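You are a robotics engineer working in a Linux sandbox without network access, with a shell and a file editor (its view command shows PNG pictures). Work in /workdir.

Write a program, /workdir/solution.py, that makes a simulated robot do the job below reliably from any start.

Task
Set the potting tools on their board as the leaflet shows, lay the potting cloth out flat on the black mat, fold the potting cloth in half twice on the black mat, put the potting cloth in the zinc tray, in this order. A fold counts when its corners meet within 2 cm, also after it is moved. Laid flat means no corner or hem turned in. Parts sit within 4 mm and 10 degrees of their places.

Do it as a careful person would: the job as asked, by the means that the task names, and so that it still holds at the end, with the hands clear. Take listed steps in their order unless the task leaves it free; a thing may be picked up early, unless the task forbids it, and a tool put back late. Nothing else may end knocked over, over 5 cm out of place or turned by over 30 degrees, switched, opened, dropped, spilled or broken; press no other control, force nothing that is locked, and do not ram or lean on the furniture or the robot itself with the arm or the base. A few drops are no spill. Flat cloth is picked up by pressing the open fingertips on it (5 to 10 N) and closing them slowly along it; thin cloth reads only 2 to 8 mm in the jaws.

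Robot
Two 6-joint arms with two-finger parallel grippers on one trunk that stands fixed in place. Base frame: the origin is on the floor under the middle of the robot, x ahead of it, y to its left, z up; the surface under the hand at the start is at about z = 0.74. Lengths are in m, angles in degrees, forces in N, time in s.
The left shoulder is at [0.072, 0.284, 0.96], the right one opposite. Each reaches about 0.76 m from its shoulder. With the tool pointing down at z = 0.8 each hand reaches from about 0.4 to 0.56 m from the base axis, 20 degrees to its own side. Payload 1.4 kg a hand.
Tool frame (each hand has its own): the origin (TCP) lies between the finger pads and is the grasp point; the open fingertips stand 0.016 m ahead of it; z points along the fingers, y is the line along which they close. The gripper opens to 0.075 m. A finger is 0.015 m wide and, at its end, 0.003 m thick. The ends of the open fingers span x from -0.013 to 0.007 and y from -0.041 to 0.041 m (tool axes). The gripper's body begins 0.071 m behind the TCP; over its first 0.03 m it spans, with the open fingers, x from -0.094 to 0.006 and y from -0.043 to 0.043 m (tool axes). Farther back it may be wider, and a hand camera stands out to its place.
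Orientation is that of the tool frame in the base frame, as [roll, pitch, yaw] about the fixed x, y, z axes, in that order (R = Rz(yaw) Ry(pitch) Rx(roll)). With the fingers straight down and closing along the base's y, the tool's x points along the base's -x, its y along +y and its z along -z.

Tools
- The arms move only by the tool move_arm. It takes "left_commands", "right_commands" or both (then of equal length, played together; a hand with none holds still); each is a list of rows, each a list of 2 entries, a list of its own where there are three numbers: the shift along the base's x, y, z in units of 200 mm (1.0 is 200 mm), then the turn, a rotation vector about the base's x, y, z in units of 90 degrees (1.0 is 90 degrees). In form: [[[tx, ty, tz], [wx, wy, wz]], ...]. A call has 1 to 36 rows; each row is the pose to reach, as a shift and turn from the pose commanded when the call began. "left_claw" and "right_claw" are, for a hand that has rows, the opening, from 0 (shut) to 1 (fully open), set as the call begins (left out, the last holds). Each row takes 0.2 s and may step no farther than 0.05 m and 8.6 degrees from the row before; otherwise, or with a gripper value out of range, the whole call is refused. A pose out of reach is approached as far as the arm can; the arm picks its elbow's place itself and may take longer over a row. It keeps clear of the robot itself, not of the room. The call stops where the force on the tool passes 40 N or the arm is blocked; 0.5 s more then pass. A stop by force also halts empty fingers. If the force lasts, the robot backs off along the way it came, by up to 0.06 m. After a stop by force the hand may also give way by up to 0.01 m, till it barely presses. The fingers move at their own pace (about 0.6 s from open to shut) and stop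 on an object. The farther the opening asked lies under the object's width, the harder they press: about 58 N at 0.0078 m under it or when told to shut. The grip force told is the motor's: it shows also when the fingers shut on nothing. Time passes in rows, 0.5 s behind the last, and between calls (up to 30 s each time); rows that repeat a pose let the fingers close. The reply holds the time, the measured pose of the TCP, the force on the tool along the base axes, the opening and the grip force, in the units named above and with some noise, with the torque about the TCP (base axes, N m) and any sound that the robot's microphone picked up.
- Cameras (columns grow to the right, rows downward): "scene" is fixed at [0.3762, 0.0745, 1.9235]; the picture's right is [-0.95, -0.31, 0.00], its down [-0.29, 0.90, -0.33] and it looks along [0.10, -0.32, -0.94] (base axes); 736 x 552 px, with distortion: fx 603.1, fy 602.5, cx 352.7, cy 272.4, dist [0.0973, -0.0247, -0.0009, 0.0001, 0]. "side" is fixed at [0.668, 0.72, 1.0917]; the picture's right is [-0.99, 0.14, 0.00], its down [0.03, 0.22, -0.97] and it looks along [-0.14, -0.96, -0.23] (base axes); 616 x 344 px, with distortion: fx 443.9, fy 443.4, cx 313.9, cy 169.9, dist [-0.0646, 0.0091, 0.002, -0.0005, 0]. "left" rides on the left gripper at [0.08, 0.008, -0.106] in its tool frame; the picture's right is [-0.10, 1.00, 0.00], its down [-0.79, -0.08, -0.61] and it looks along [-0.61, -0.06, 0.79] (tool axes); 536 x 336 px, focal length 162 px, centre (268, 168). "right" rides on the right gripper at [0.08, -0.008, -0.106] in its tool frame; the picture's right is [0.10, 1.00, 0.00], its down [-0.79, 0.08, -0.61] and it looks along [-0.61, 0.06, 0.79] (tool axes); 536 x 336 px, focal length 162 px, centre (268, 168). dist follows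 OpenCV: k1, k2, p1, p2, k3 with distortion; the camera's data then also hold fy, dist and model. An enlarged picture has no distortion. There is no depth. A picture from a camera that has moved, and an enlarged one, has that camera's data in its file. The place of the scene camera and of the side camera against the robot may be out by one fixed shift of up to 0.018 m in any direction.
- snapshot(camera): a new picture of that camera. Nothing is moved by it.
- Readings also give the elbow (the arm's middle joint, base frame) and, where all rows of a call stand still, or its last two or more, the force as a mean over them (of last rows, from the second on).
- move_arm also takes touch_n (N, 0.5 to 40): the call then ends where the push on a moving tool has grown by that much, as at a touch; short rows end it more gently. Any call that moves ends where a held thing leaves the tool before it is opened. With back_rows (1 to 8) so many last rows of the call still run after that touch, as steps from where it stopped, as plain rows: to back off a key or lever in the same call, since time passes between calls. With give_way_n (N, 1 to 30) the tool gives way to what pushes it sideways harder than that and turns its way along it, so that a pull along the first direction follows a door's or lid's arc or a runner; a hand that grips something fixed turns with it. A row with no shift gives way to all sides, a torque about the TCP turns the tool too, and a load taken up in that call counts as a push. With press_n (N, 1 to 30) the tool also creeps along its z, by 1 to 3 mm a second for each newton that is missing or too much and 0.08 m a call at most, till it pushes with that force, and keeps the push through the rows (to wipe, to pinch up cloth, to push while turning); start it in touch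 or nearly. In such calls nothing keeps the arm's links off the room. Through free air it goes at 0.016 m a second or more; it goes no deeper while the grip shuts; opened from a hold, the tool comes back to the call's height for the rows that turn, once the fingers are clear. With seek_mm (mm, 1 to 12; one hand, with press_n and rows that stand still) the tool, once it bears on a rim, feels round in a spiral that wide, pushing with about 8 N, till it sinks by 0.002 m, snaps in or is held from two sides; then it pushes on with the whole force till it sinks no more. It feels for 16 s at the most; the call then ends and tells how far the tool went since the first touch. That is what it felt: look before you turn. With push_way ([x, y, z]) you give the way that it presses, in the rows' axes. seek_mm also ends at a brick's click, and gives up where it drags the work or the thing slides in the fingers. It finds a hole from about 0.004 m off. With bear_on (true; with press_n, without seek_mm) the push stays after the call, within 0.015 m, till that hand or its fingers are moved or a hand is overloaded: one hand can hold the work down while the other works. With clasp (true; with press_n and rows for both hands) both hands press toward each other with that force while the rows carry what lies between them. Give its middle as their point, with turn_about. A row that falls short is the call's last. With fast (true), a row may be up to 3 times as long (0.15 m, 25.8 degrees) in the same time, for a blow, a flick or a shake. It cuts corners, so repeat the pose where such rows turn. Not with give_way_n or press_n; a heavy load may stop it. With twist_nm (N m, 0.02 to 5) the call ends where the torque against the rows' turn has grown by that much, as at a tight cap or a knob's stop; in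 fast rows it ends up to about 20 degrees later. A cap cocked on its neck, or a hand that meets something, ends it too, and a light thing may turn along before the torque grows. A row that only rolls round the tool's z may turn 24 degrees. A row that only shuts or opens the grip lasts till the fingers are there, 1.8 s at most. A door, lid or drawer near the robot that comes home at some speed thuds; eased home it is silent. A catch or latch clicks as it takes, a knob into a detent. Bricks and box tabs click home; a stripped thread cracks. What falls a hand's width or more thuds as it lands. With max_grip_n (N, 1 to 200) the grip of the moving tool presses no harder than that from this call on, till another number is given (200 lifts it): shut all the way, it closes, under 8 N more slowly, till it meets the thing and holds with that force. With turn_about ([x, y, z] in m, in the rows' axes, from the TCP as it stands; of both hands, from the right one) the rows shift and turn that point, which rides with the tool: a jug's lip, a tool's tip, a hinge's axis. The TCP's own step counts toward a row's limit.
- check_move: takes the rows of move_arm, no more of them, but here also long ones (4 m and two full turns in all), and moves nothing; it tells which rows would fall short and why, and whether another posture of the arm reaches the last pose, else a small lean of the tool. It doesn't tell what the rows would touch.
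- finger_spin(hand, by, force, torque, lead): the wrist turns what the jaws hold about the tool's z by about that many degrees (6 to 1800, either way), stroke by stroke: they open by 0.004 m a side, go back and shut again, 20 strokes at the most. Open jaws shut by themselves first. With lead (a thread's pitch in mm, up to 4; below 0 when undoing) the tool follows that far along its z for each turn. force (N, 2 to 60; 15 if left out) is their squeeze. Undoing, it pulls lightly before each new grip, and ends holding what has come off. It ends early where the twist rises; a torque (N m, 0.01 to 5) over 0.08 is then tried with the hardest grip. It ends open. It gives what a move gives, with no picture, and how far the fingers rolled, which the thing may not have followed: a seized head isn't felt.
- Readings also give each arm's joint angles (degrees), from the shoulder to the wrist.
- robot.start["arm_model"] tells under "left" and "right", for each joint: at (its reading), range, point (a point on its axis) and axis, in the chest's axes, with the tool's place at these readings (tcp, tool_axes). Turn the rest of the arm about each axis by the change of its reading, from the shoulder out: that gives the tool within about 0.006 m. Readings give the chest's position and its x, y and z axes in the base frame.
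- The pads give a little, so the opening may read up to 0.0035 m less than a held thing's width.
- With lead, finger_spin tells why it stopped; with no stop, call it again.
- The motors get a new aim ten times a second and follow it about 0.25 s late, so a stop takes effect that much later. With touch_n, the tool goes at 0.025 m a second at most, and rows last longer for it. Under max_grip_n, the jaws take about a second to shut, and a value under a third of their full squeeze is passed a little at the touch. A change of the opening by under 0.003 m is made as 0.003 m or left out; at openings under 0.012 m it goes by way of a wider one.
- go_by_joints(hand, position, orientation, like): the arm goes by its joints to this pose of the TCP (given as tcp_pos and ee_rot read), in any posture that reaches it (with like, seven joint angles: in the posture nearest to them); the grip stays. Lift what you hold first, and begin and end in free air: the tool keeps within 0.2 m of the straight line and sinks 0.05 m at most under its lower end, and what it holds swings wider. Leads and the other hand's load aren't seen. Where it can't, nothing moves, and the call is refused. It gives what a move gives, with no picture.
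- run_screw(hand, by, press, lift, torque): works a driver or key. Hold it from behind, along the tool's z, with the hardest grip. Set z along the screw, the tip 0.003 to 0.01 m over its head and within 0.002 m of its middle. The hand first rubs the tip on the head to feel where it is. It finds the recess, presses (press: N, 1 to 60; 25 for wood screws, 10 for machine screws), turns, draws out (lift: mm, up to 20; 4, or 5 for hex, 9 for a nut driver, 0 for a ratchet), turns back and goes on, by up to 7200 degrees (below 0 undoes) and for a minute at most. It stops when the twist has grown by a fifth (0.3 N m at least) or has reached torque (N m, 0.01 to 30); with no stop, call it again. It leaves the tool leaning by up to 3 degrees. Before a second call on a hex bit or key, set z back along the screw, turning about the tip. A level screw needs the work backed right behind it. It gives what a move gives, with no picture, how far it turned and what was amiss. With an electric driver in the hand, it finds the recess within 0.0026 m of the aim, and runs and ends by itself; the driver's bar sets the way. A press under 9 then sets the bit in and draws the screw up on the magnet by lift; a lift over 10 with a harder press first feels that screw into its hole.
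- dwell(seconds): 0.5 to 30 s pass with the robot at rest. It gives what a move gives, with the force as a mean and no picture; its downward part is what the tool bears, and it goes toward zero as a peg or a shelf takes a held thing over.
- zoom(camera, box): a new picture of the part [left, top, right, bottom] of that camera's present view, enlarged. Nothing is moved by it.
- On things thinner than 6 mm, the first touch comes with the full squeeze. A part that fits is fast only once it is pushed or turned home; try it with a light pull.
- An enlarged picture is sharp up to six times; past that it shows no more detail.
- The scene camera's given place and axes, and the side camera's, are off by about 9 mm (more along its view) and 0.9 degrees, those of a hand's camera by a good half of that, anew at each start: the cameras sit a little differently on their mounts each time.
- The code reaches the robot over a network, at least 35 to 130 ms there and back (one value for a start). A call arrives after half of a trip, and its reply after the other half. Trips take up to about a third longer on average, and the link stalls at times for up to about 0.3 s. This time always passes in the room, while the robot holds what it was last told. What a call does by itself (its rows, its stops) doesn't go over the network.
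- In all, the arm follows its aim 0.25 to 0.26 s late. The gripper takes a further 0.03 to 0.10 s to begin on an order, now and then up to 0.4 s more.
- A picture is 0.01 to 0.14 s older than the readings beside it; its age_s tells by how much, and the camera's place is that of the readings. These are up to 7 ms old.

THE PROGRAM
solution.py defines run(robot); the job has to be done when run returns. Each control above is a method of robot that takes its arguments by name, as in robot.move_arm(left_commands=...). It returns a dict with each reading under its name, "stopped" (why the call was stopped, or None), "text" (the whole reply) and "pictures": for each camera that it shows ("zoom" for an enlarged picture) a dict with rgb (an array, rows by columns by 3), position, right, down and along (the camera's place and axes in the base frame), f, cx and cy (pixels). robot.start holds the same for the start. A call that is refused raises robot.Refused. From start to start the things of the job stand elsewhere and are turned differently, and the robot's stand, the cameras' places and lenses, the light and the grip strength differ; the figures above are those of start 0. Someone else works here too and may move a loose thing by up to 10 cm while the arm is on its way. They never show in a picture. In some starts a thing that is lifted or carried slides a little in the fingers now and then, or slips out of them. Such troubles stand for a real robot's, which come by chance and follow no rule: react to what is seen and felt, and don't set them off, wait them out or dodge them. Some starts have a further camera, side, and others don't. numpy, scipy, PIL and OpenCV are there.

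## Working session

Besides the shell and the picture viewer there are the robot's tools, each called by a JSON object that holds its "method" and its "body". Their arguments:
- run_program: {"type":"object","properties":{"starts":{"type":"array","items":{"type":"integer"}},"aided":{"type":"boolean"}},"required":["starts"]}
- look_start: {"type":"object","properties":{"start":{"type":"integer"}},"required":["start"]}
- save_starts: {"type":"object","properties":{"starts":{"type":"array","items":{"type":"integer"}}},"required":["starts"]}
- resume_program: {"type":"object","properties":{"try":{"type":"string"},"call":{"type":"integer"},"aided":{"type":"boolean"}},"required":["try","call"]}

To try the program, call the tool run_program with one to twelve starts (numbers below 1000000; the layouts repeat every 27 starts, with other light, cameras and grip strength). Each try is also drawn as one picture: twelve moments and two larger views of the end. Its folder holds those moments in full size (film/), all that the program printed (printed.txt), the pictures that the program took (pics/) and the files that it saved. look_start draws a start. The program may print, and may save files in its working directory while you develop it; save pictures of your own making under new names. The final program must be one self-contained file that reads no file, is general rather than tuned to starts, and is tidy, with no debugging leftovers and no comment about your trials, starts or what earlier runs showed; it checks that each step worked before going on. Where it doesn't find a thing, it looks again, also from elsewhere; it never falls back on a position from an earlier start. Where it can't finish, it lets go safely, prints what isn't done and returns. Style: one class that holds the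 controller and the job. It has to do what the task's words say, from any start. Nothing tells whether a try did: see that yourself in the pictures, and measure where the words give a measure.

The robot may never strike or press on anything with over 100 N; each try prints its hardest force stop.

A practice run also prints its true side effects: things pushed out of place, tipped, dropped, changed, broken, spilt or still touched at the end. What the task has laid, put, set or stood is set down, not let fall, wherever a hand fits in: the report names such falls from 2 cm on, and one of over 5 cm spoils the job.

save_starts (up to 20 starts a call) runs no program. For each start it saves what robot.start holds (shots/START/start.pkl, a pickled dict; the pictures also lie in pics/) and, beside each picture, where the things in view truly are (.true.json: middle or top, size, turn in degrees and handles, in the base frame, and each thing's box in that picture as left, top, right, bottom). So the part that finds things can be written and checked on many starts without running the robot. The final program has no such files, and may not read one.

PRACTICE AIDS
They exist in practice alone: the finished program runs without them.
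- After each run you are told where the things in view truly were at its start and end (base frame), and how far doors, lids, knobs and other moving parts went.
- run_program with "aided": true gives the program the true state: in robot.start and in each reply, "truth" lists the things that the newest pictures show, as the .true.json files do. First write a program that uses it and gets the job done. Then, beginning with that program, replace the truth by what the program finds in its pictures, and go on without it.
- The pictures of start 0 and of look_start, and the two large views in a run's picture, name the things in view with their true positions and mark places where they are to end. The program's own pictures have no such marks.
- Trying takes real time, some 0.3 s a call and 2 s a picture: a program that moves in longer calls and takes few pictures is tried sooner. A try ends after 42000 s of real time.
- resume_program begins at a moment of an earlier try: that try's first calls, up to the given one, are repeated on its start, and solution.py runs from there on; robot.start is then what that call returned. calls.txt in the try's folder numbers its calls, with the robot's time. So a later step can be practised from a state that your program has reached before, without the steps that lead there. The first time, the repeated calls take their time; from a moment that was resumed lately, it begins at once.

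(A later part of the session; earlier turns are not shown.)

View /workdir/tmp/m.png

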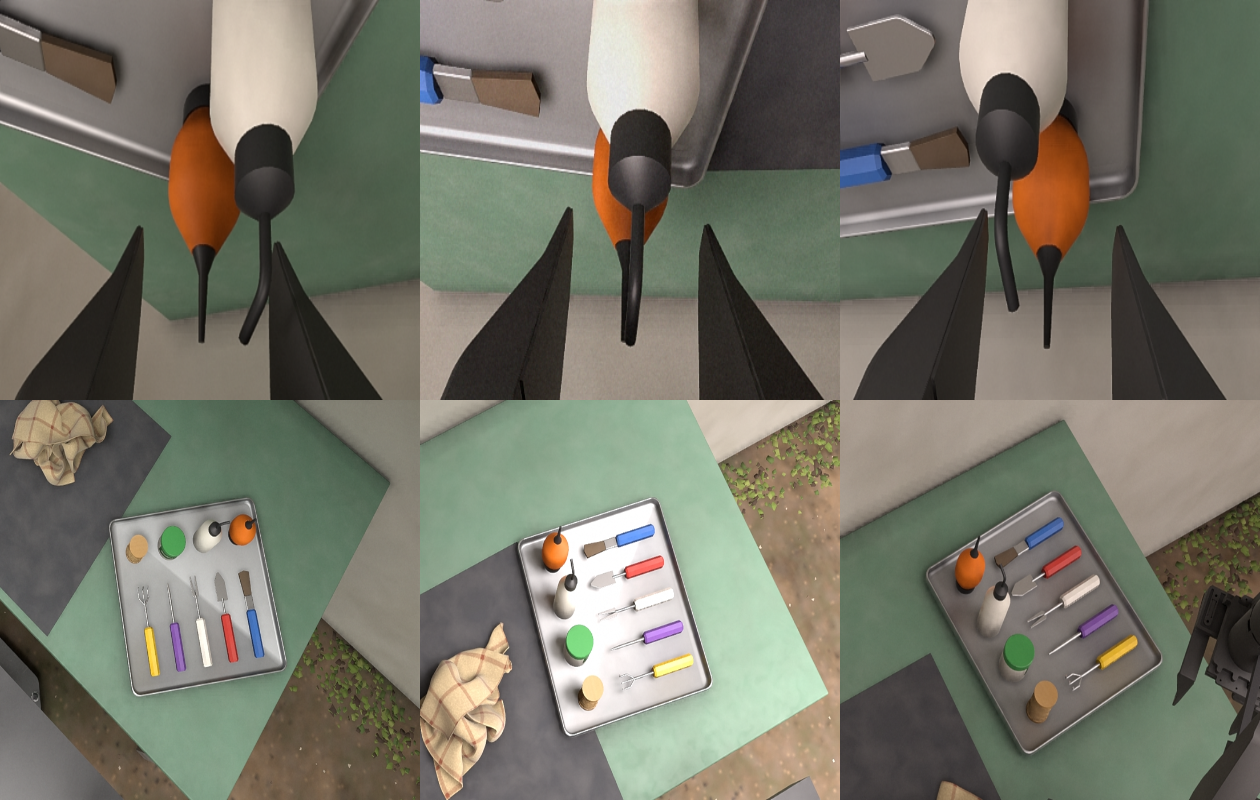

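```bash
cd /workdir && cat > t148.py <<'E'
exec(open('vl.py').read())
import json,glob
np.set_printoptions(precision=1,suppress=True)
for s,n,ck,look,miss in ((150,85,'ck_597',[-3.1,-7.1,-.5],[[-22.2, 11.6, -5.4], [-2.4, -4.1, 1.4]]),(157,106,'ck_1042',[-2.7,-3.2,-.5],[[-33.3, 8.6, -9.9], [-1.7, -6.0, 0.9]]),(162,112,'ck_551',[1.7,-3.5,3.4],[[-5.6, 1.7, -1.4], [-0.3, -1.0, -0.3]])):
    d='runs/089_start%d/'%s
    c=json.load(open(d+'pics/%03d_zoom.json'%n));j=job(d+ck+'.pkl')
    C=pose(np.array([c['right'],c['down'],c['along']]).T,c['position']);q=solve_arm('right',C@inverse(MOUNT['right']))[0]
    T=true_pose('right',j.errors['right'],q,0.0)@pose(p=[0,0,.07]);T=shifted(T,np.array(look)/1e3)
    R=T@pose(turn(np.radians(miss[1])),np.array(miss[0])/1e3)
    B=shifted(j.first_seen['squeeze bottle'],np.array(look)/1e3)
    pts=apply(B,np.array([[0,0,.097],[0,0,.1145],[.019,0,.1235]])-BOTTLE_GRIP*UP)
    print(s,'goal',(apply(inverse(T),pts)*1e3).round().tolist(),'reached',(apply(inverse(R),pts)*1e3).round().tolist())
    A=shifted(j.first_seen['air blower'],np.array(look)/1e3);print('  nozzle',apply(inverse(R),apply(A,np.array([0,0,.065])))*1e3)
    b=hand_balls(.063);print('  model room at goal',min((distance_to(solid(B@x.T,x.half,x.radius),apply(T,b[:,:3]))-b[:,3]).min() for x in KIT[1].solids)*1e3)
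E
python3 t148.py; python3 - <<'E'
import cv2,glob
im=cv2.imread('/workdir/start0/pics/000_side.png');im2=cv2.imread('/workdir/start0/pics/000_scene.png');print(im.shape,im2.shape)
a=cv2.imread(sorted(glob.glob('/workdir/runs/089_start135/film/*'))[-1]);print(a.shape)
cv2.imwrite('/workdir/tmp/m.png',cv2.vconcat([cv2.resize(im,(1232,688),interpolation=cv2.INTER_CUBIC),cv2.resize(a[:130,:308],(1232,520),interpolation=cv2.INTER_CUBIC)]))
E
```

```text
150 goal [[27.0, 23.0, -82.0], [17.0, 23.0, -97.0], [28.0, 27.0, -115.0]] reached [[44.0, 13.0, -80.0], [33.0, 14.0, -94.0], [43.0, 19.0, -112.0]]
  nozzle [-23.4  -3.4 -48.4]
  model room at goal 10.344432047037172
157 goal [[26.0, -1.0, -88.0], [16.0, -1.0, -103.0], [-5.0, -1.0, -101.0]] reached [[50.0, -8.0, -85.0], [39.0, -8.0, -98.0], [19.0, -8.0, -94.0]]
  nozzle [-17.4  -8.4 -49.5]
  model room at goal -0.9809157617295828
162 goal [[37.0, -18.0, -78.0], [30.0, -18.0, -95.0], [9.0, -13.0, -96.0]] reached [[41.0, -19.0, -78.0], [34.0, -19.0, -94.0], [13.0, -14.0, -94.0]]
  nozzle [-30.    0.4 -61.3]
  model room at goal 8.390336612135835
(344, 616, 3) (552, 736, 3)
(400, 640, 3)
```

View /workdir/tmp/m.png

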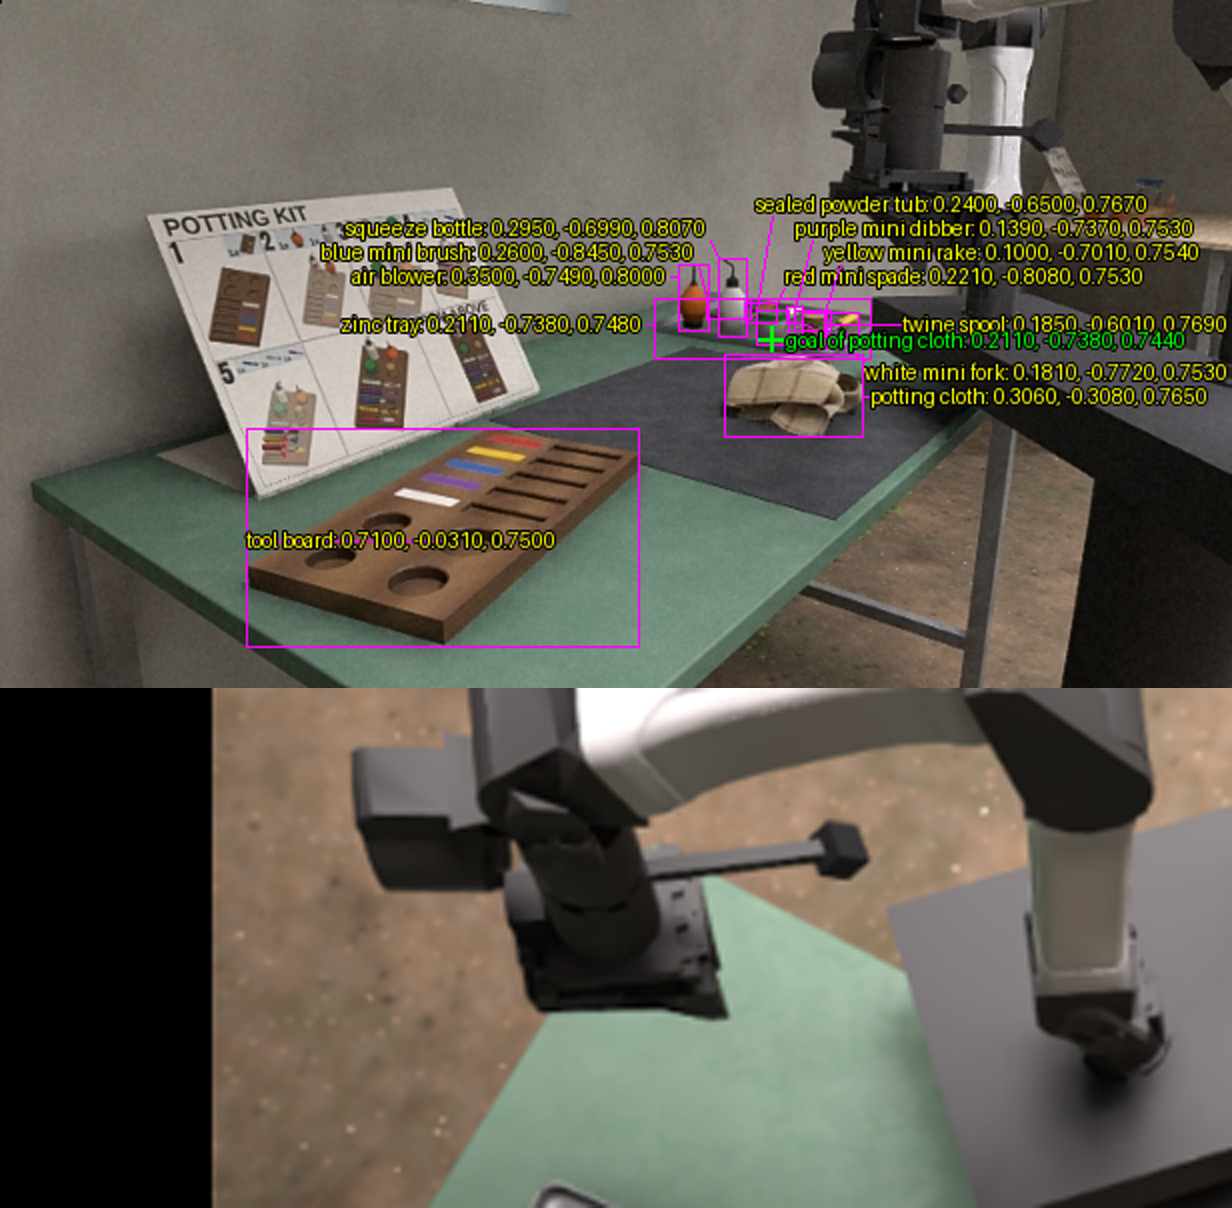

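```bash
cd /workdir && python3 - <<'E'
import glob,re,ast,numpy as np
rows=[]
for f in sorted(glob.glob('runs/0[6-8]*/dev.txt')):
    L=open(f).read().split('\n'); mv=None; fl=None
    for i,l in enumerate(L):
        if l.startswith('MOVE'): mv=l; fl=None
        if l.startswith('   floor'): fl=l.strip()
        m=re.match(r'   grip (\w+) ([\d.]+) (\[\[.*\]\])',l)
        if m and fl:
            v=np.array(ast.literal_eval(m.group(3)));g=float(m.group(2))
            ok=.007<g<.023 and not any('LOST' in x for x in L[i+1:i+3])
            rows.append((*v[0],ok,float(fl.split()[1])))
R=np.array(rows)
for a,b in zip([-30,-7,-5,-4,-3,-2,-1,1,3,4,5],[-7,-5,-4,-3,-2,-1,1,3,4,5,20]):
    k=(R[:,2]>=a)&(R[:,2]<b);print('z',a,b,k.sum(),(1-R[k,3]).sum())
for a,b in zip([0,1,2,3,4,6],[1,2,3,4,6,20]):
    k=(abs(R[:,1])>=a)&(abs(R[:,1])<b)&(R[:,2]>-2);print('y',a,b,k.sum(),(1-R[k,3]).sum())
E
(timeout 560 python3 t115.py "range(0,14)" "[1]" > tmp/a0.txt 2>&1 & timeout 560 python3 t115.py "range(14,27)" "[1]" > tmp/a1.txt 2>&1; wait); cat tmp/a0.txt tmp/a1.txt | cut -c1-200
```

```text
z -30 -7 10 9.0
z -7 -5 10 8.0
z -5 -4 1 0.0
z -4 -3 9 4.0
z -3 -2 26 3.0
z -2 -1 75 9.0
z -1 1 212 9.0
z 1 3 83 3.0
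z 3 4 16 2.0
z 4 5 11 0.0
z 5 20 1 0.0
y 0 1 242 11.0
y 1 2 87 8.0
y 2 3 36 1.0
y 3 4 11 0.0
y 4 6 8 0.0
y 6 20 6 2.0
0 1 pull  intr 20 OK ai:r4 L2 sq:r3 L1 tw:r5 L3 po:r4 L2 wh:r6 L4 pu:r4 L2 bl:r6 L2 ye:R2 re:R3 8s
1 1 [[-46.  72.]]  intr 22 OK ai:r4 L1 sq:r4 L1 tw:r4 L1 po:r4 L1 wh:r6 L4 pu:r5 L2 bl:r5 L2 ye:r5 L2 re:r4 L2 24s
2 1 [[5. 9.]]  intr 18 OK ai:r2 L0 sq:r3 L1 tw:r3 L1 po:r3 L1 wh:r5 L2 pu:r4 L2 bl:r5 L2 ye:r4 L2 re:r5 L2 17s
3 1 [[12. 31.]]  intr 24 OK ai:L1 sq:L1 tw:r3 L1 po:r3 L1 wh:r7 L4 pu:r5 L2 bl:L4 ye:r6 L2 re:r5 L2 14s
4 1 [[-2. 33.]]  intr 26 OK ai:r3 L1 sq:r3 L1 tw:r4 L1 po:r3 L1 wh:r4 L2 pu:r4 L2 bl:L3 ye:r5 L1 re:r3 L1 14s
5 1 [[14. 30.]]  intr 20 OK ai:r4 L2 sq:r3 L1 tw:r4 L1 po:r4 L2 wh:r6 L3 pu:r5 L2 bl:r5 L2 ye:r6 L2 re:r5 L2 15s
6 1 [[-4. 76.]]  intr -23 OK ai:L3 sq:L2 tw:L6 po:L3 wh:L4 pu:L4 bl:l5 L2 ye:l6 L2 re:l6 L2 12s
7 1 [[16. 53.]]  intr 21 OK ai:r4 L1 sq:r2 L0 tw:r2 L0 po:r2 L0 wh:r5 L3 pu:r5 L3 bl:r5 L3 ye:r7 L5 re:r11 L9 13s
8 1 [[50. 38.]] [[-27.  52.]]  intr 29 OK ai:NONE sq:r7 L0 ai:r8 L1 tw:L3 po:l5 L1 wh:r7 L4 pu:L3 bl:r6 L3 ye:L3 re:r6 L3 17s
9 1 [[13. 76.]] [[-52.  19.]]  intr 40 OK ai:r5 L1 sq:r3 L1 tw:r3 L1 po:r3 L1 wh:r6 L4 pu:r5 L3 bl:r6 L4 ye:r6 L4 re:r7 L5 24s
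10 1 [[-16.  84.]]  intr 20 OK ai:L4 sq:L3 tw:r7 L1 po:r5 L2 wh:L3 pu:L3 bl:L2 ye:L4 re:L2 6s
11 1  intr 15 OK ai:r3 L1 sq:r2 L0 tw:r3 L1 po:r3 L1 wh:r6 L4 pu:r5 L3 bl:r7 L2 ye:r5 L3 re:r5 L3 16s
12 1 [[-37.  54.]] [[17. 15.]]  intr 19 OK ai:r2 L0 sq:r2 L0 tw:r2 L0 po:r2 L0 wh:r5 L2 pu:r4 L2 bl:L3 ye:r4 L2 re:r5 L3 18s
13 1  intr -15 OK ai:r4 L1 sq:r3 L1 tw:r3 L1 po:r4 L2 wh:r5 L2 pu:r4 L2 bl:r4 L2 ye:r4 L2 re:r4 L2 14s
14 1 [[ 12. 100.]]  intr 22 OK ai:r3 L0 sq:r3 L0 tw:r3 L0 po:r3 L1 wh:r4 L2 pu:r4 L1 bl:r3 L1 ye:r5 L1 re:r3 L1 13s
15 1 [[-83.  34.]] [[13. 44.]]  intr 18 OK ai:r7 L1 sq:r4 L1 tw:r3 L1 po:r3 L1 wh:r5 L2 pu:r4 L2 bl:r4 L2 ye:r4 L2 re:r3 L1 17s
16 1 [[71. 69.]]  intr 27 OK ai:r2 L0 sq:r2 L0 tw:r3 L0 po:r2 L0 wh:r5 L2 pu:r4 L1 bl:r4 L1 ye:r4 L1 re:r4 L1 13s
17 1 [[ 4. 10.]]  intr 18 OK ai:r5 L1 sq:r4 L1 tw:r3 L1 po:r3 L1 wh:r6 L3 pu:r4 L2 bl:r10 L1 ye:r4 L2 re:r6 L1 15s
18 1  intr -18 OK ai:r2 L0 sq:r2 L0 tw:r3 L1 po:r3 L1 wh:r4 L2 pu:r4 L2 bl:r4 L2 ye:r4 L2 re:r4 L2 15s
19 1 [[-90.  84.]] [[23. 30.]]  intr 19 OK ai:NONE sq:r5 L1 ai:r6 L1 tw:r3 L1 po:r4 L2 wh:r5 L2 pu:r4 L2 bl:r6 L2 ye:r4 L2 re:r4 L2 17s
20 1  intr 15 OK ai:r3 L0 sq:r3 L1 tw:r3 L0 po:r3 L0 wh:r6 L2 pu:r6 L2 bl:r5 L1 ye:r6 L1 re:r5 L1 14s
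21 1  intr 14 OK ai:r5 L1 sq:L2 tw:L2 po:r4 L2 wh:r6 L4 pu:r6 L4 bl:r7 L5 ye:L6 re:r10 L7 12s
22 1 [[ 32. 109.]]  intr 25 OK ai:r8 L2 sq:r4 L1 tw:L4 po:r4 L1 wh:r5 L3 pu:r4 L2 bl:r6 L2 ye:r4 L2 re:r4 L2 14s
23 1 [[-12.  54.]]  intr 23 OK ai:r6 L2 sq:r4 L0 tw:r4 L1 po:r4 L1 wh:r5 L3 pu:r4 L2 bl:r4 L2 ye:r4 L2 re:r4 L2 13s
24 1 [[ 4. 10.]]  intr 16 OK ai:r3 L1 sq:r3 L1 tw:r3 L1 po:r4 L2 wh:r4 L2 pu:r4 L1 bl:r4 L1 ye:r4 L1 re:r3 L1 15s
25 1  intr -39 OK ai:r7 L2 sq:r5 L3 tw:r3 L1 po:r4 L2 wh:r5 L3 pu:r4 L2 bl:r9 L2 ye:r4 L2 re:r6 L2 15s
26 1 [[24. 64.]]  intr 28 OK ai:r4 L0 sq:r3 L0 tw:r3 L1 po:r4 L1 wh:r6 L4 pu:r5 L3 bl:r6 L3 ye:r6 L4 re:r8 L6 14s
```

```bash
cd /workdir && cp -r src tmp/src_c31a && python3 - <<'E'
from ed import *
sub('src/d_space.py',"""    balls += [(-0.044, 0, z, 0.033)""","""    balls += [(0.003, y, -0.095, 0.014) for y in (-0.02, 0.0, 0.02)]
    balls += [(-0.044, 0, z, 0.033)""")
sub('src/k_items.py',"""        if goal is not None and not self.follow({hand: [goal]}, 0.01):
            self.settle(hand, goal, 0.002 if item.upright else 0.0012, 2)
            reached""","""        if goal is not None and self.straddle(hand, item, goal):
            reached""")
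sub('src/k_items.py',"""    def pick_item(self""",'''    def straddle(self, hand, item, goal):
        """Brings the open fingers to rest on either side of an item, rather too deep than too high; tells whether they got there."""
        if self.follow({hand: [goal]}, 0.01):
            return False
        self.settle(hand, goal, 0.002 if item.upright else 0.0012, 2)
        for depth in (0.001, 0.004):
            if not item.upright and self.where(hand)[2, 3] > goal[2, 3] + 0.002:
                log('   too high', np.round(pose_change(goal, self.where(hand))[0] * 1e3, 1), np.round(self.band[hand] / FRICTION_BAND, 1).tolist())  # DEV
                self.follow({hand: [shifted(goal, -depth * UP)]}, 0.003, free=False)
        return norm(pose_change(goal, self.where(hand))[0]) < (0.017 if item.upright else 0.025)

    def pick_item(self''')
E
cat src/m_room.py; cat src/r_job.py
(timeout 560 python3 t115.py "range(0,14)" "[1]" > tmp/a0.txt 2>&1 & timeout 560 python3 t115.py "range(14,27)" "[1]" > tmp/a1.txt 2>&1; wait); cat tmp/a0.txt tmp/a1.txt | cut -c1-100
```

```text
    # ------------------------------------------------------------ making room on the mat

    def intrusion(self, T, half):
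        """How far the board or the tray, at this pose, reaches onto the mat from its side."""
        P = apply(inverse(self.table_frame()) @ T, box_outline((0, 0), half, 0.005)[0])
        return MAT_HALF[1] - (np.sign(P[:, 1].mean()) * P[np.abs(P[:, 0]) < MAT_HALF[0] - 0.01, 1]).min(initial=1)

    def off_table(self, T, half):
        """How far the board or the tray, at this pose, is from standing safely on the table, in sight and clear of the leaflet."""
        x, y, _ = apply(inverse(self.table_frame()), T[:3, 3])
        outline, scene = apply(T, box_outline((0, 0), half, 0.02)[0]), moved_camera(self.scene, self.scene_pose)
        leaflet = distance_to(self.furniture()["leaflet"][0], outline).min()
        return max(0.0, -0.15 - x, abs(y) - 0.6, 0.01 - leaflet) + 0.1 * max(0.85 - in_view(scene, project(scene, outline)).mean(), 0)

    def haul(self, hand, start, by):
        """Moves the tool on against a load, with the motors leading by as much as the joints trail; tells whether it got there."""
        lead, count = np.zeros(6), math.ceil(norm(by) / 0.012)
        for s in np.minimum(np.arange(1, count + 4) / count, 1):
            goal = shifted(start, s * np.asarray(by))
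            q = self.angles_for(hand, goal)[0]
            stopped, miss = self.play({hand: [q + lead]}), norm(pose_change(self.where(hand), goal)[0])
            if stopped or miss > 0.04 or (s == 1 and miss < 0.003):
                break
            lead += 0.7 * (q - self.motor_angles(hand) - self.errors[hand][6:12] * self.sense[hand])
        log('   haul', hand, np.round(np.asarray(by) * 1e3), 'miss %.1f' % (miss * 1e3), np.degrees(lead).round(1), self.reading[hand + '_ft_force'])  # DEV
        return miss < 0.006

    def plan_shove(self, by, aside=0.0):
        """How shut fingers push the board by a shift, along a line through its middle or a little aside of that."""
        way, best = unit(by), NS(cost=math.inf, by=by)
        local = way @ self.board[:3, :2]
        k = np.argmax(np.abs(local) / BOARD_HALF)
        normal, depth = self.board[:3, k] * np.sign(local[k]), BOARD_HALF[k] / abs(local[k])
        if abs(local[k]) < 0.88 or abs(aside - depth * local[1 - k]) > BOARD_HALF[1 - k] - 0.025:
            return best
        point, balls = lift_to(self.board[:3, 3] - depth * way + aside * self.board[:3, 1 - k], MAT_Z + 0.006), hand_balls(0.0)
        for hand in HANDS:
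            T = tip_poses(turn(heading(point - SHOULDER[hand]) * UP) @ STANCES, point)
            T = T[T[:, 2, 2] < -0.55]
            centres = placed(T, balls[:, :3]) - point
            ahead = np.where(centres[..., 2] + point[2] < BOARD_Z + 0.4 * balls[:, 3], centres @ normal + balls[:, 3], -1)
            contact = centres[np.arange(len(T)), ahead.argmax(1)] + balls[ahead.argmax(1), 3:] * normal
            T[:, :2, 3] -= (contact + SHOVE_RUN * way)[:, :2]
            slack, room = self.pose_quality(hand, np.concatenate([T, pose(p=0.06 * UP) @ T, pose(p=SHOVE_RUN * way) @ T]), 0.0,
                                            ("table", "board", "heap", OTHER[hand]))
            slack = np.minimum(slack.reshape(3, -1).min(0), self.angles_for(hand, pose(p=by + 0.02 * way) @ T)[1])
            room = room.reshape(3, -1).min(0)
            cost = (1 + T[:, 2, 2] + 40 * ahead.max(1) + 4 * np.maximum(0.25 - slack, 0) + 60 * np.maximum(0.03 - room, 0)
                    + 3 * (1 - abs(local[k])) + 60 * abs(aside) + 50 * ((slack < 0.04) | (room < 0.012)))
            if cost.min() < best.cost:
                best = NS(cost=float(cost.min()), hand=hand, pose=T[cost.argmin()], by=by, act=self.shove)
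        return best

    def shove(self, plan):
        hand = plan.hand
        self.travel(hand, shifted(plan.pose, 0.07 * UP), 0.0, still=3)
        fit = self.fit_board(self.picture("scene"), self.board)
        log('   shove', hand, np.round(plan.by * 1e3), 'cost %.1f' % plan.cost, 'lean %.0f' % np.degrees(np.arccos(-plan.pose[2, 2])), 'share %.2f' % fit.share, fit.good)  # DEV
        if fit.share > 0.5 and not self.follow({hand: [plan.pose]}, 0.015):
            self.haul(hand, plan.pose, plan.by + SHOVE_RUN * unit(plan.by))
            self.regain_aim(hand)
        back = shifted(self.where(hand), -0.012 * unit(plan.by))
        self.follow({hand: [back, shifted(back, 0.07 * UP)]}, 0.02, still=0)
        self.park()
        self.track_furniture(self.picture("scene"), ours=True)

    def tug(self, hand, T, by, width, lift):
        """Grips a rim or a rib of about this width at a tool pose, lifts it a little and draws it by a shift."""
        if not self.follow({hand: [T]}, 0.012, free=bool(lift)):
            self.settle(hand, T, 0.002, 2)
            self.work_jaws([hand], 0, 2, max_grip_n=45)
            log('   rim', self.gap(hand), np.round((self.where(hand) - T)[:3, 3] * 1e3, 1))  # DEV
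            if 0.25 * width < self.gap(hand) < width + 0.004:
                start = self.where(hand)
                if lift:
                    self.haul(hand, start, lift * UP)
                self.haul(hand, shifted(start, lift * UP), by)
                self.follow({hand: [shifted(self.where(hand), -lift * UP)]}, 0.005, free=False)
        self.work_jaws([hand], RIM_GAP)
        self.follow({hand: self.eased(hand, np.array([shifted(self.where(hand), z * UP) for z in (0.025, 0.07)]))}, 0.025, still=0)

    def plan_pull(self, by):
        """How a hand takes the empty board by the rib between its first two slots and draws it, slots first, by a shift."""
        T = tip_poses(np.array([hand_axes(heading(self.board[:, 0]), lean) for lean in np.radians(np.arange(20, 47, 2))]), apply(self.board, RIB))
        plans = []
        for hand in HANDS:
            slack, room = np.reshape(self.pose_quality(hand, np.concatenate([T, pose(p=by) @ T]), RIM_GAP, ("board", OTHER[hand])), (2, 2, -1)).min(1)
            cost = 1 + T[:, 2, 2] + 4 * np.maximum(0.3 - slack, 0) + 50 * ((slack < 0.04) | (room < 0.008))
            plans.append(NS(cost=float(cost.min()), hand=hand, pose=T[cost.argmin()], by=by, act=self.pull))
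        return min(plans, key=lambda plan: plan.cost)

    def pull(self, plan):
        hand, neighbour = plan.hand, KIT[4]
        self.travel(hand, self.hover_over(hand, plan.pose), RIM_GAP, still=0)
        self.follow({hand: [plan.pose @ STAND_OFF]}, 0.03, still=3)
        seat = self.look_at_seat(hand, neighbour)
        log('   pull', hand, np.round(plan.by * 1e3), 'cost %.1f' % plan.cost, 'lean %.0f' % np.degrees(np.arccos(-plan.pose[2, 2])))  # DEV
        if seat is not None:
            self.tug(hand, seat @ inverse(self.board @ neighbour.seat) @ plan.pose, plan.by, RIB_WIDTH, 0.0)
        self.park()
        self.track_furniture(self.picture("scene"), ours=True)

    def plan_board_return(self):
        """The easiest push that brings the board back to about where it stood."""
        back = self.strayed("board")
        ends = [0.028 * np.r_[direction(heading(back) + a), 0] for a in np.radians(np.arange(105, 256, 25))]
        for asides in ((0.0,), (0.0, 0.025, -0.025)):
            plan = min((self.plan_shove(back + end, aside) for end in ends for aside in asides), key=lambda p: p.cost + 5 * norm(p.by))
            if plan.cost < 2:
                break
        return plan

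    def plan_board_aside(self):
        """The best move of the empty board off the mat and within reach: a short one, or one that can be undone when it is full."""
        board, poses, options = self.board, self.poses, []

        def out_of_reach(T):
            seats = np.array([(T @ item.seat)[:3, 3] for item in KIT])
            reach = np.linalg.norm((seats - SHOULDER["left"])[:, :2], axis=1) - [0.62 if item.upright else 0.65 for item in KIT]
            return max(*reach, 0.08 - distance_to(solid(pose(p=PLATFORM[0]), PLATFORM[1] + UP), seats).min(), 0)

        def unfit(T):
            return 30 * max(self.intrusion(T, BOARD_HALF) - 0.015, 0) + 100 * self.off_table(T, BOARD_HALF) + 60 * out_of_reach(T)

        def undoable(T):
            """Once off the mat, the board comes back only as far as the mat's edge."""
            home, away = (apply(inverse(self.table_frame()), P[:3, 3]) for P in (self.homes["board"], T))
            rest = MAT_HALF[1] + BOARD_HALF[0] - home[1]
            return self.intrusion(T, BOARD_HALF) > 0.008 or (cramped > 0.02 and (rest < 0 or math.hypot(rest, away[0] - home[0]) < STRAY + 0.003))

        cramped = out_of_reach(board)
        ways = [(heading(self.table_frame()[:, 1]) + a, self.plan_shove) for a in np.radians(np.arange(-60, 61, 7.5))]
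        if cramped > 0.045:
            ways += [(heading(-board[:, 0]) + a, self.plan_pull) for a in (-0.2, 0.0, 0.2)]
        for (way, planner), length in itertools.product(ways, np.arange(0.018, 0.16, 0.0075)):
            by = length * np.r_[direction(way), 0]
            far = norm((shifted(board, by) - self.homes["board"])[:2, 3]) > STRAY
            if not far or undoable(shifted(board, by)):
                options.append((unfit(shifted(board, by)) + 4 * length + 3 * np.abs(by @ board[:3, :2]).min() + 0.3 * far, far, by, planner))
        for _, far, by, planner in sorted((o for o in options if o[0] < unfit(board) - 0.2), key=lambda o: o[0]):
            plan = planner(by)
            if plan.cost < 50 and far:
                self.board = shifted(board, by + 0.01 * unit(by))
                self.poses = {item.name: self.board @ item.seat for item in KIT}
                plan.cost += 50 * (self.plan_board_return().cost > (49 if planner == self.plan_pull else 1.9))
                self.board, self.poses = board, poses
            if plan.cost < 50:
                return plan
        return None

    def clear_board(self):
        for _ in range(3):
            plan = self.plan_board_aside()
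            if plan is None:
                break
            plan.act(plan)

    def drag_tray(self, by, wary=True):
        """Takes the tray by the rim that faces the mat, lifts that over the mat's edge and draws the tray by a shift.

        When wary, the hand leaves off if the tray, half hidden by the arm, seems to have been moved."""
        options = []
        for hand, (k, sign), aside in itertools.product(HANDS, itertools.product((0, 1), (1, -1)), (0, 0.03, -0.03, 0.07, -0.07)):
            normal = sign * self.tray[:3, k]
            if normal @ self.table_frame()[:3, 1] > 0.45:
                point = self.tray[:3, 3] + normal * (TRAY_HALF[k] - 0.002) + aside * self.tray[:3, 1 - k]
                T, cost = self.pinch_options(hand, point, heading(normal), RIM_GAP, 0.0, [pose(p=by)], TRAY_Z + 0.003)
                options.append((cost.min() + 12 * abs(aside) + 6 * (1 - abs(normal @ unit(by))), hand, T[cost.argmin()]))
        cost, hand, T = min(options, key=lambda o: o[0])
        log('   drag tray', hand, np.round(by * 1e3), 'cost %.1f' % cost)  # DEV
        if cost < 50:
            self.travel(hand, shifted(T, 0.06 * UP), RIM_GAP, still=3)
            if not wary or norm((find_tray(self.picture("scene"), self.tray)[0] - self.tray)[:2, 3]) < 0.02:
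                self.tug(hand, T, by, 0.004, 0.008)
        self.park()
        self.track_furniture(self.picture("scene"), ours=True)

    def draw_near(self, item):
        """Draws the tray and all that is in it a little nearer if an item lies in it out of reach."""
        inside = {name: inverse(self.tray) @ P for name, P in self.poses.items() if self.floor_under(P[:3, 3]) == TRAY_Z}
        way = min(((SHOULDER[h] - self.poses[item.name][:3, 3]) * [1, 1, 0] for h in HANDS), key=norm)
        if item.name in inside and norm(way) > 0.57 and not self.off_table(shifted(self.tray, 0.03 * unit(way)), TRAY_HALF):
            self.drag_tray(0.03 * unit(way), False)
            self.poses.update({name: self.tray @ P for name, P in inside.items()})

    def clear_tray(self):
        """Draws the empty tray away until the cloth has room between it and the board."""
        F = self.table_frame()
        for attempt in range(4):
            wanted = min(-0.015, 0.02 - self.intrusion(self.board, BOARD_HALF) - 0.03)
            if self.intrusion(self.tray, TRAY_HALF) < wanted + 0.025:
                break
            shifts = [length * sign * self.tray[:3, k] for k, sign in itertools.product((0, 1), (1, -1)) for length in np.arange(0.02, 0.2, 0.01)
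                      if sign * self.tray[:3, k] @ F[:3, 1] < -0.45]
            self.drag_tray(min(shifts, key=lambda by: 5 * max(self.intrusion(shifted(self.tray, by), TRAY_HALF) - wanted, 0)
                               + norm(by) + 20 * self.off_table(shifted(self.tray, by), TRAY_HALF)), attempt % 2 == 0)

    def strayed(self, name):
        return (self.homes[name] - getattr(self, name))[:3, 3] * [1, 1, 0]

    def return_furniture(self):
        """Puts tray and board back where they stood; tells whether both are there."""
        for attempt in range(6):
            if norm(self.strayed("tray")) > STRAY - 0.012:
                self.drag_tray(self.strayed("tray"), attempt % 2 == 0)
        for _ in range(5):
            plan = norm(self.strayed("board")) > STRAY + 0.004 and self.plan_board_return()
            if plan and plan.cost < 50:
                self.shove(plan)
        return max(norm(self.strayed(name)) for name in self.homes) < 0.05

    # ------------------------------------------------------------ the job

    def take_bearings(self):
        """Finds mat, board and tray, with the arms farther back if they hide them, and measures the arms against them; tells whether it could."""
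        for parking, least in zip(PARKINGS[[0, 2, 3, 2, 0]], (0.75, 0.7, 0.6, 0.4, 0.4)):
            self.parking = dict.fromkeys(HANDS, parking)
            self.park()
            if self.survey(self.picture("scene"), least):
                self.parking = dict.fromkeys(HANDS, PARKED)
                self.park()
                self.calibrate()
                self.review()
                return True
        return False

    def fill_board(self):
        self.clear_board()
        return self.set_tools()

    def put_cloth_away(self):
        """Lays the cloth out, folds it twice and puts it in the tray; it begins anew where a step has not worked."""
        self.clear_tray()
        dev_stage(self, 'items')  # DEV
        for slip in (0.0115, 0.013, 0.014, 0.015, 0.016):
            closed = self.fold_once()
            creases = None if closed is None else self.fold_again(closed)
            if creases is not None and self.stow_cloth(creases, slip):
                return True
        return False

    def leave_off(self):
        """Sets down what the hands hold, opens them and takes them clear."""
        self.put_down()
        for hand in HANDS:
            if self.reading[hand + "_grip_force"] > 3 and self.gap(hand) > 0.03:
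                self.carry({hand: [lift_to(self.tip(hand), MAT_Z + 0.035)]}, free=False)
                self.let_go([hand], FULL_GAP)
        self.park()

    def attempt(self, step):
        """Takes a step and tells whether it worked; after a refused call or a picture that makes no sense it is begun anew."""
        for count in range(3):
            try:
                if count:
                    self.leave_off()
                return step()
            except (self.robot.Refused, ValueError, IndexError, cv2.error) as trouble:
                print("Interrupted:", trouble)
                log('INTERRUPTED', traceback.format_exc()[-900:])  # DEV
        return False

    def perform(self):
        """Takes the steps in their order until one fails; gives those that are not done."""
        steps = {"finding mat, board and tray": self.take_bearings, "setting the tools on their board": self.fill_board,
                 "laying out and folding the cloth and putting it in the tray": self.put_cloth_away}
        undone = list(itertools.dropwhile(lambda name: self.attempt(steps[name]), steps))
        if self.homes and not self.attempt(self.return_furniture):
            undone.append("putting board and tray back in their places")
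        self.attempt(self.leave_off)
        return undone
0 1 pull  intr 20 OK ai:r4 L2 sq:r3 L1 tw:r5 L3 po:r4 L2 wh:r6 L4 pu:r4 L2 bl:r6 L2 ye:R2 re:R3 8s
1 1 [[-46.  72.]]  intr 22 OK ai:r4 L1 sq:r4 L1 tw:r4 L1 po:r4 L1 wh:r6 L4 pu:r5 L2 bl:r5 L2 ye:r5 L
2 1 [[5. 9.]]  intr 18 OK ai:r2 L0 sq:r3 L1 tw:r3 L1 po:r3 L1 wh:r5 L2 pu:r4 L2 bl:r5 L2 ye:r4 L2 re
3 1 [[12. 31.]]  intr 24 OK ai:L1 sq:L1 tw:r3 L1 po:r3 L1 wh:r7 L4 pu:r5 L2 bl:L4 ye:r6 L2 re:r5 L2 
4 1 [[-2. 33.]]  intr 26 OK ai:r3 L1 sq:r3 L1 tw:r4 L1 po:r3 L1 wh:r4 L2 pu:r4 L2 bl:L3 ye:r5 L1 re:
5 1 [[14. 30.]]  intr 20 OK ai:r4 L2 sq:r3 L1 tw:r4 L1 po:r4 L2 wh:r6 L3 pu:r5 L2 bl:r5 L2 ye:r6 L2 
6 1 [[-4. 76.]]  intr -23 OK ai:L3 sq:L2 tw:L6 po:L3 wh:L4 pu:L4 bl:l5 L2 ye:l6 L2 re:l6 L2 13s
7 1 [[16. 53.]]  intr 21 OK ai:r5 L0 sq:r2 L0 tw:r2 L0 po:r2 L0 wh:r5 L3 pu:r5 L3 bl:r5 L3 ye:r7 L5 
8 1 [[50. 38.]] [[-27.  52.]]  intr 29 OK ai:NONE sq:r7 L0 ai:r8 L1 tw:L3 po:l5 L1 wh:r7 L4 pu:L3 bl
9 1 [[13. 76.]] [[-52.  19.]]  intr 40 OK ai:r6 L1 sq:r3 L1 tw:r3 L1 po:r3 L1 wh:r6 L4 pu:r5 L3 bl:r
10 1 [[-16.  84.]]  intr 20 OK ai:L4 sq:L3 tw:r7 L1 po:r5 L2 wh:L3 pu:L3 bl:L2 ye:L4 re:L2 7s
11 1  intr 15 OK ai:r3 L1 sq:r2 L0 tw:r3 L1 po:r3 L1 wh:r6 L4 pu:r5 L3 bl:r7 L2 ye:r5 L3 re:r5 L3 18
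12 1 [[-37.  54.]] [[17. 15.]]  intr 19 OK ai:r2 L0 sq:r2 L0 tw:r2 L0 po:r2 L0 wh:r5 L2 pu:r4 L2 bl:
13 1  intr -15 OK ai:r4 L1 sq:r3 L1 tw:r3 L1 po:r4 L2 wh:r5 L2 pu:r4 L2 bl:r4 L2 ye:r4 L2 re:r4 L2 1
14 1 [[ 12. 100.]]  intr 22 OK ai:r3 L0 sq:r3 L0 tw:r3 L0 po:r3 L1 wh:r4 L2 pu:r4 L1 bl:r3 L1 ye:r5 
15 1 [[-83.  34.]] [[13. 44.]]  intr 18 OK ai:r6 L1 sq:r4 L1 tw:r3 L1 po:r3 L1 wh:r5 L2 pu:r4 L2 bl:
16 1 [[71. 69.]]  intr 27 OK ai:r2 L0 sq:r2 L0 tw:r3 L0 po:r2 L0 wh:r5 L2 pu:r4 L1 bl:r4 L1 ye:r4 L1
17 1 [[ 4. 10.]]  intr 18 OK ai:NONE sq:r3 L1 ai:r5 L1 tw:r3 L1 po:r3 L1 wh:r6 L3 pu:r4 L2 bl:r10 L1
18 1  intr -18 OK ai:r2 L0 sq:r2 L0 tw:r3 L1 po:r3 L1 wh:r4 L2 pu:r4 L2 bl:r4 L2 ye:r4 L2 re:r4 L2 1
19 1 [[-90.  84.]] [[23. 30.]]  intr 19 OK ai:NONE sq:r5 L1 ai:r6 L1 tw:r3 L1 po:r4 L2 wh:r5 L2 pu:r
20 1  intr 15 OK ai:r4 L0 sq:r3 L1 tw:r3 L0 po:r3 L0 wh:r6 L2 pu:r6 L2 bl:r5 L1 ye:r6 L1 re:r5 L1 16
21 1  intr 14 OK ai:r6 L1 sq:L2 tw:L2 po:r4 L2 wh:r6 L4 pu:r6 L4 bl:r7 L5 ye:L6 re:r10 L7 14s
22 1 [[ 32. 109.]]  intr 25 OK ai:NONE sq:r4 L1 ai:r7 L3 tw:L4 po:r4 L1 wh:r5 L3 pu:r4 L2 bl:r6 L2 y
23 1 [[-12.  54.]]  intr 23 OK ai:r6 L2 sq:r4 L0 tw:r4 L1 po:r4 L1 wh:r5 L3 pu:r4 L2 bl:r4 L2 ye:r4 
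24 1 [[ 4. 10.]]  intr 16 OK ai:r3 L1 sq:r3 L1 tw:r3 L1 po:r4 L2 wh:r4 L2 pu:r4 L1 bl:r4 L1 ye:r4 L1
25 1  intr -39 OK ai:l8 L2 sq:r5 L3 tw:r3 L1 po:r4 L2 wh:r5 L3 pu:r4 L2 bl:r9 L2 ye:r4 L2 re:r6 L2 1
26 1 [[24. 64.]]  intr 28 OK ai:r4 L0 sq:r3 L0 tw:r3 L1 po:r4 L1 wh:r6 L4 pu:r5 L3 bl:r6 L3 ye:r6 L4
```

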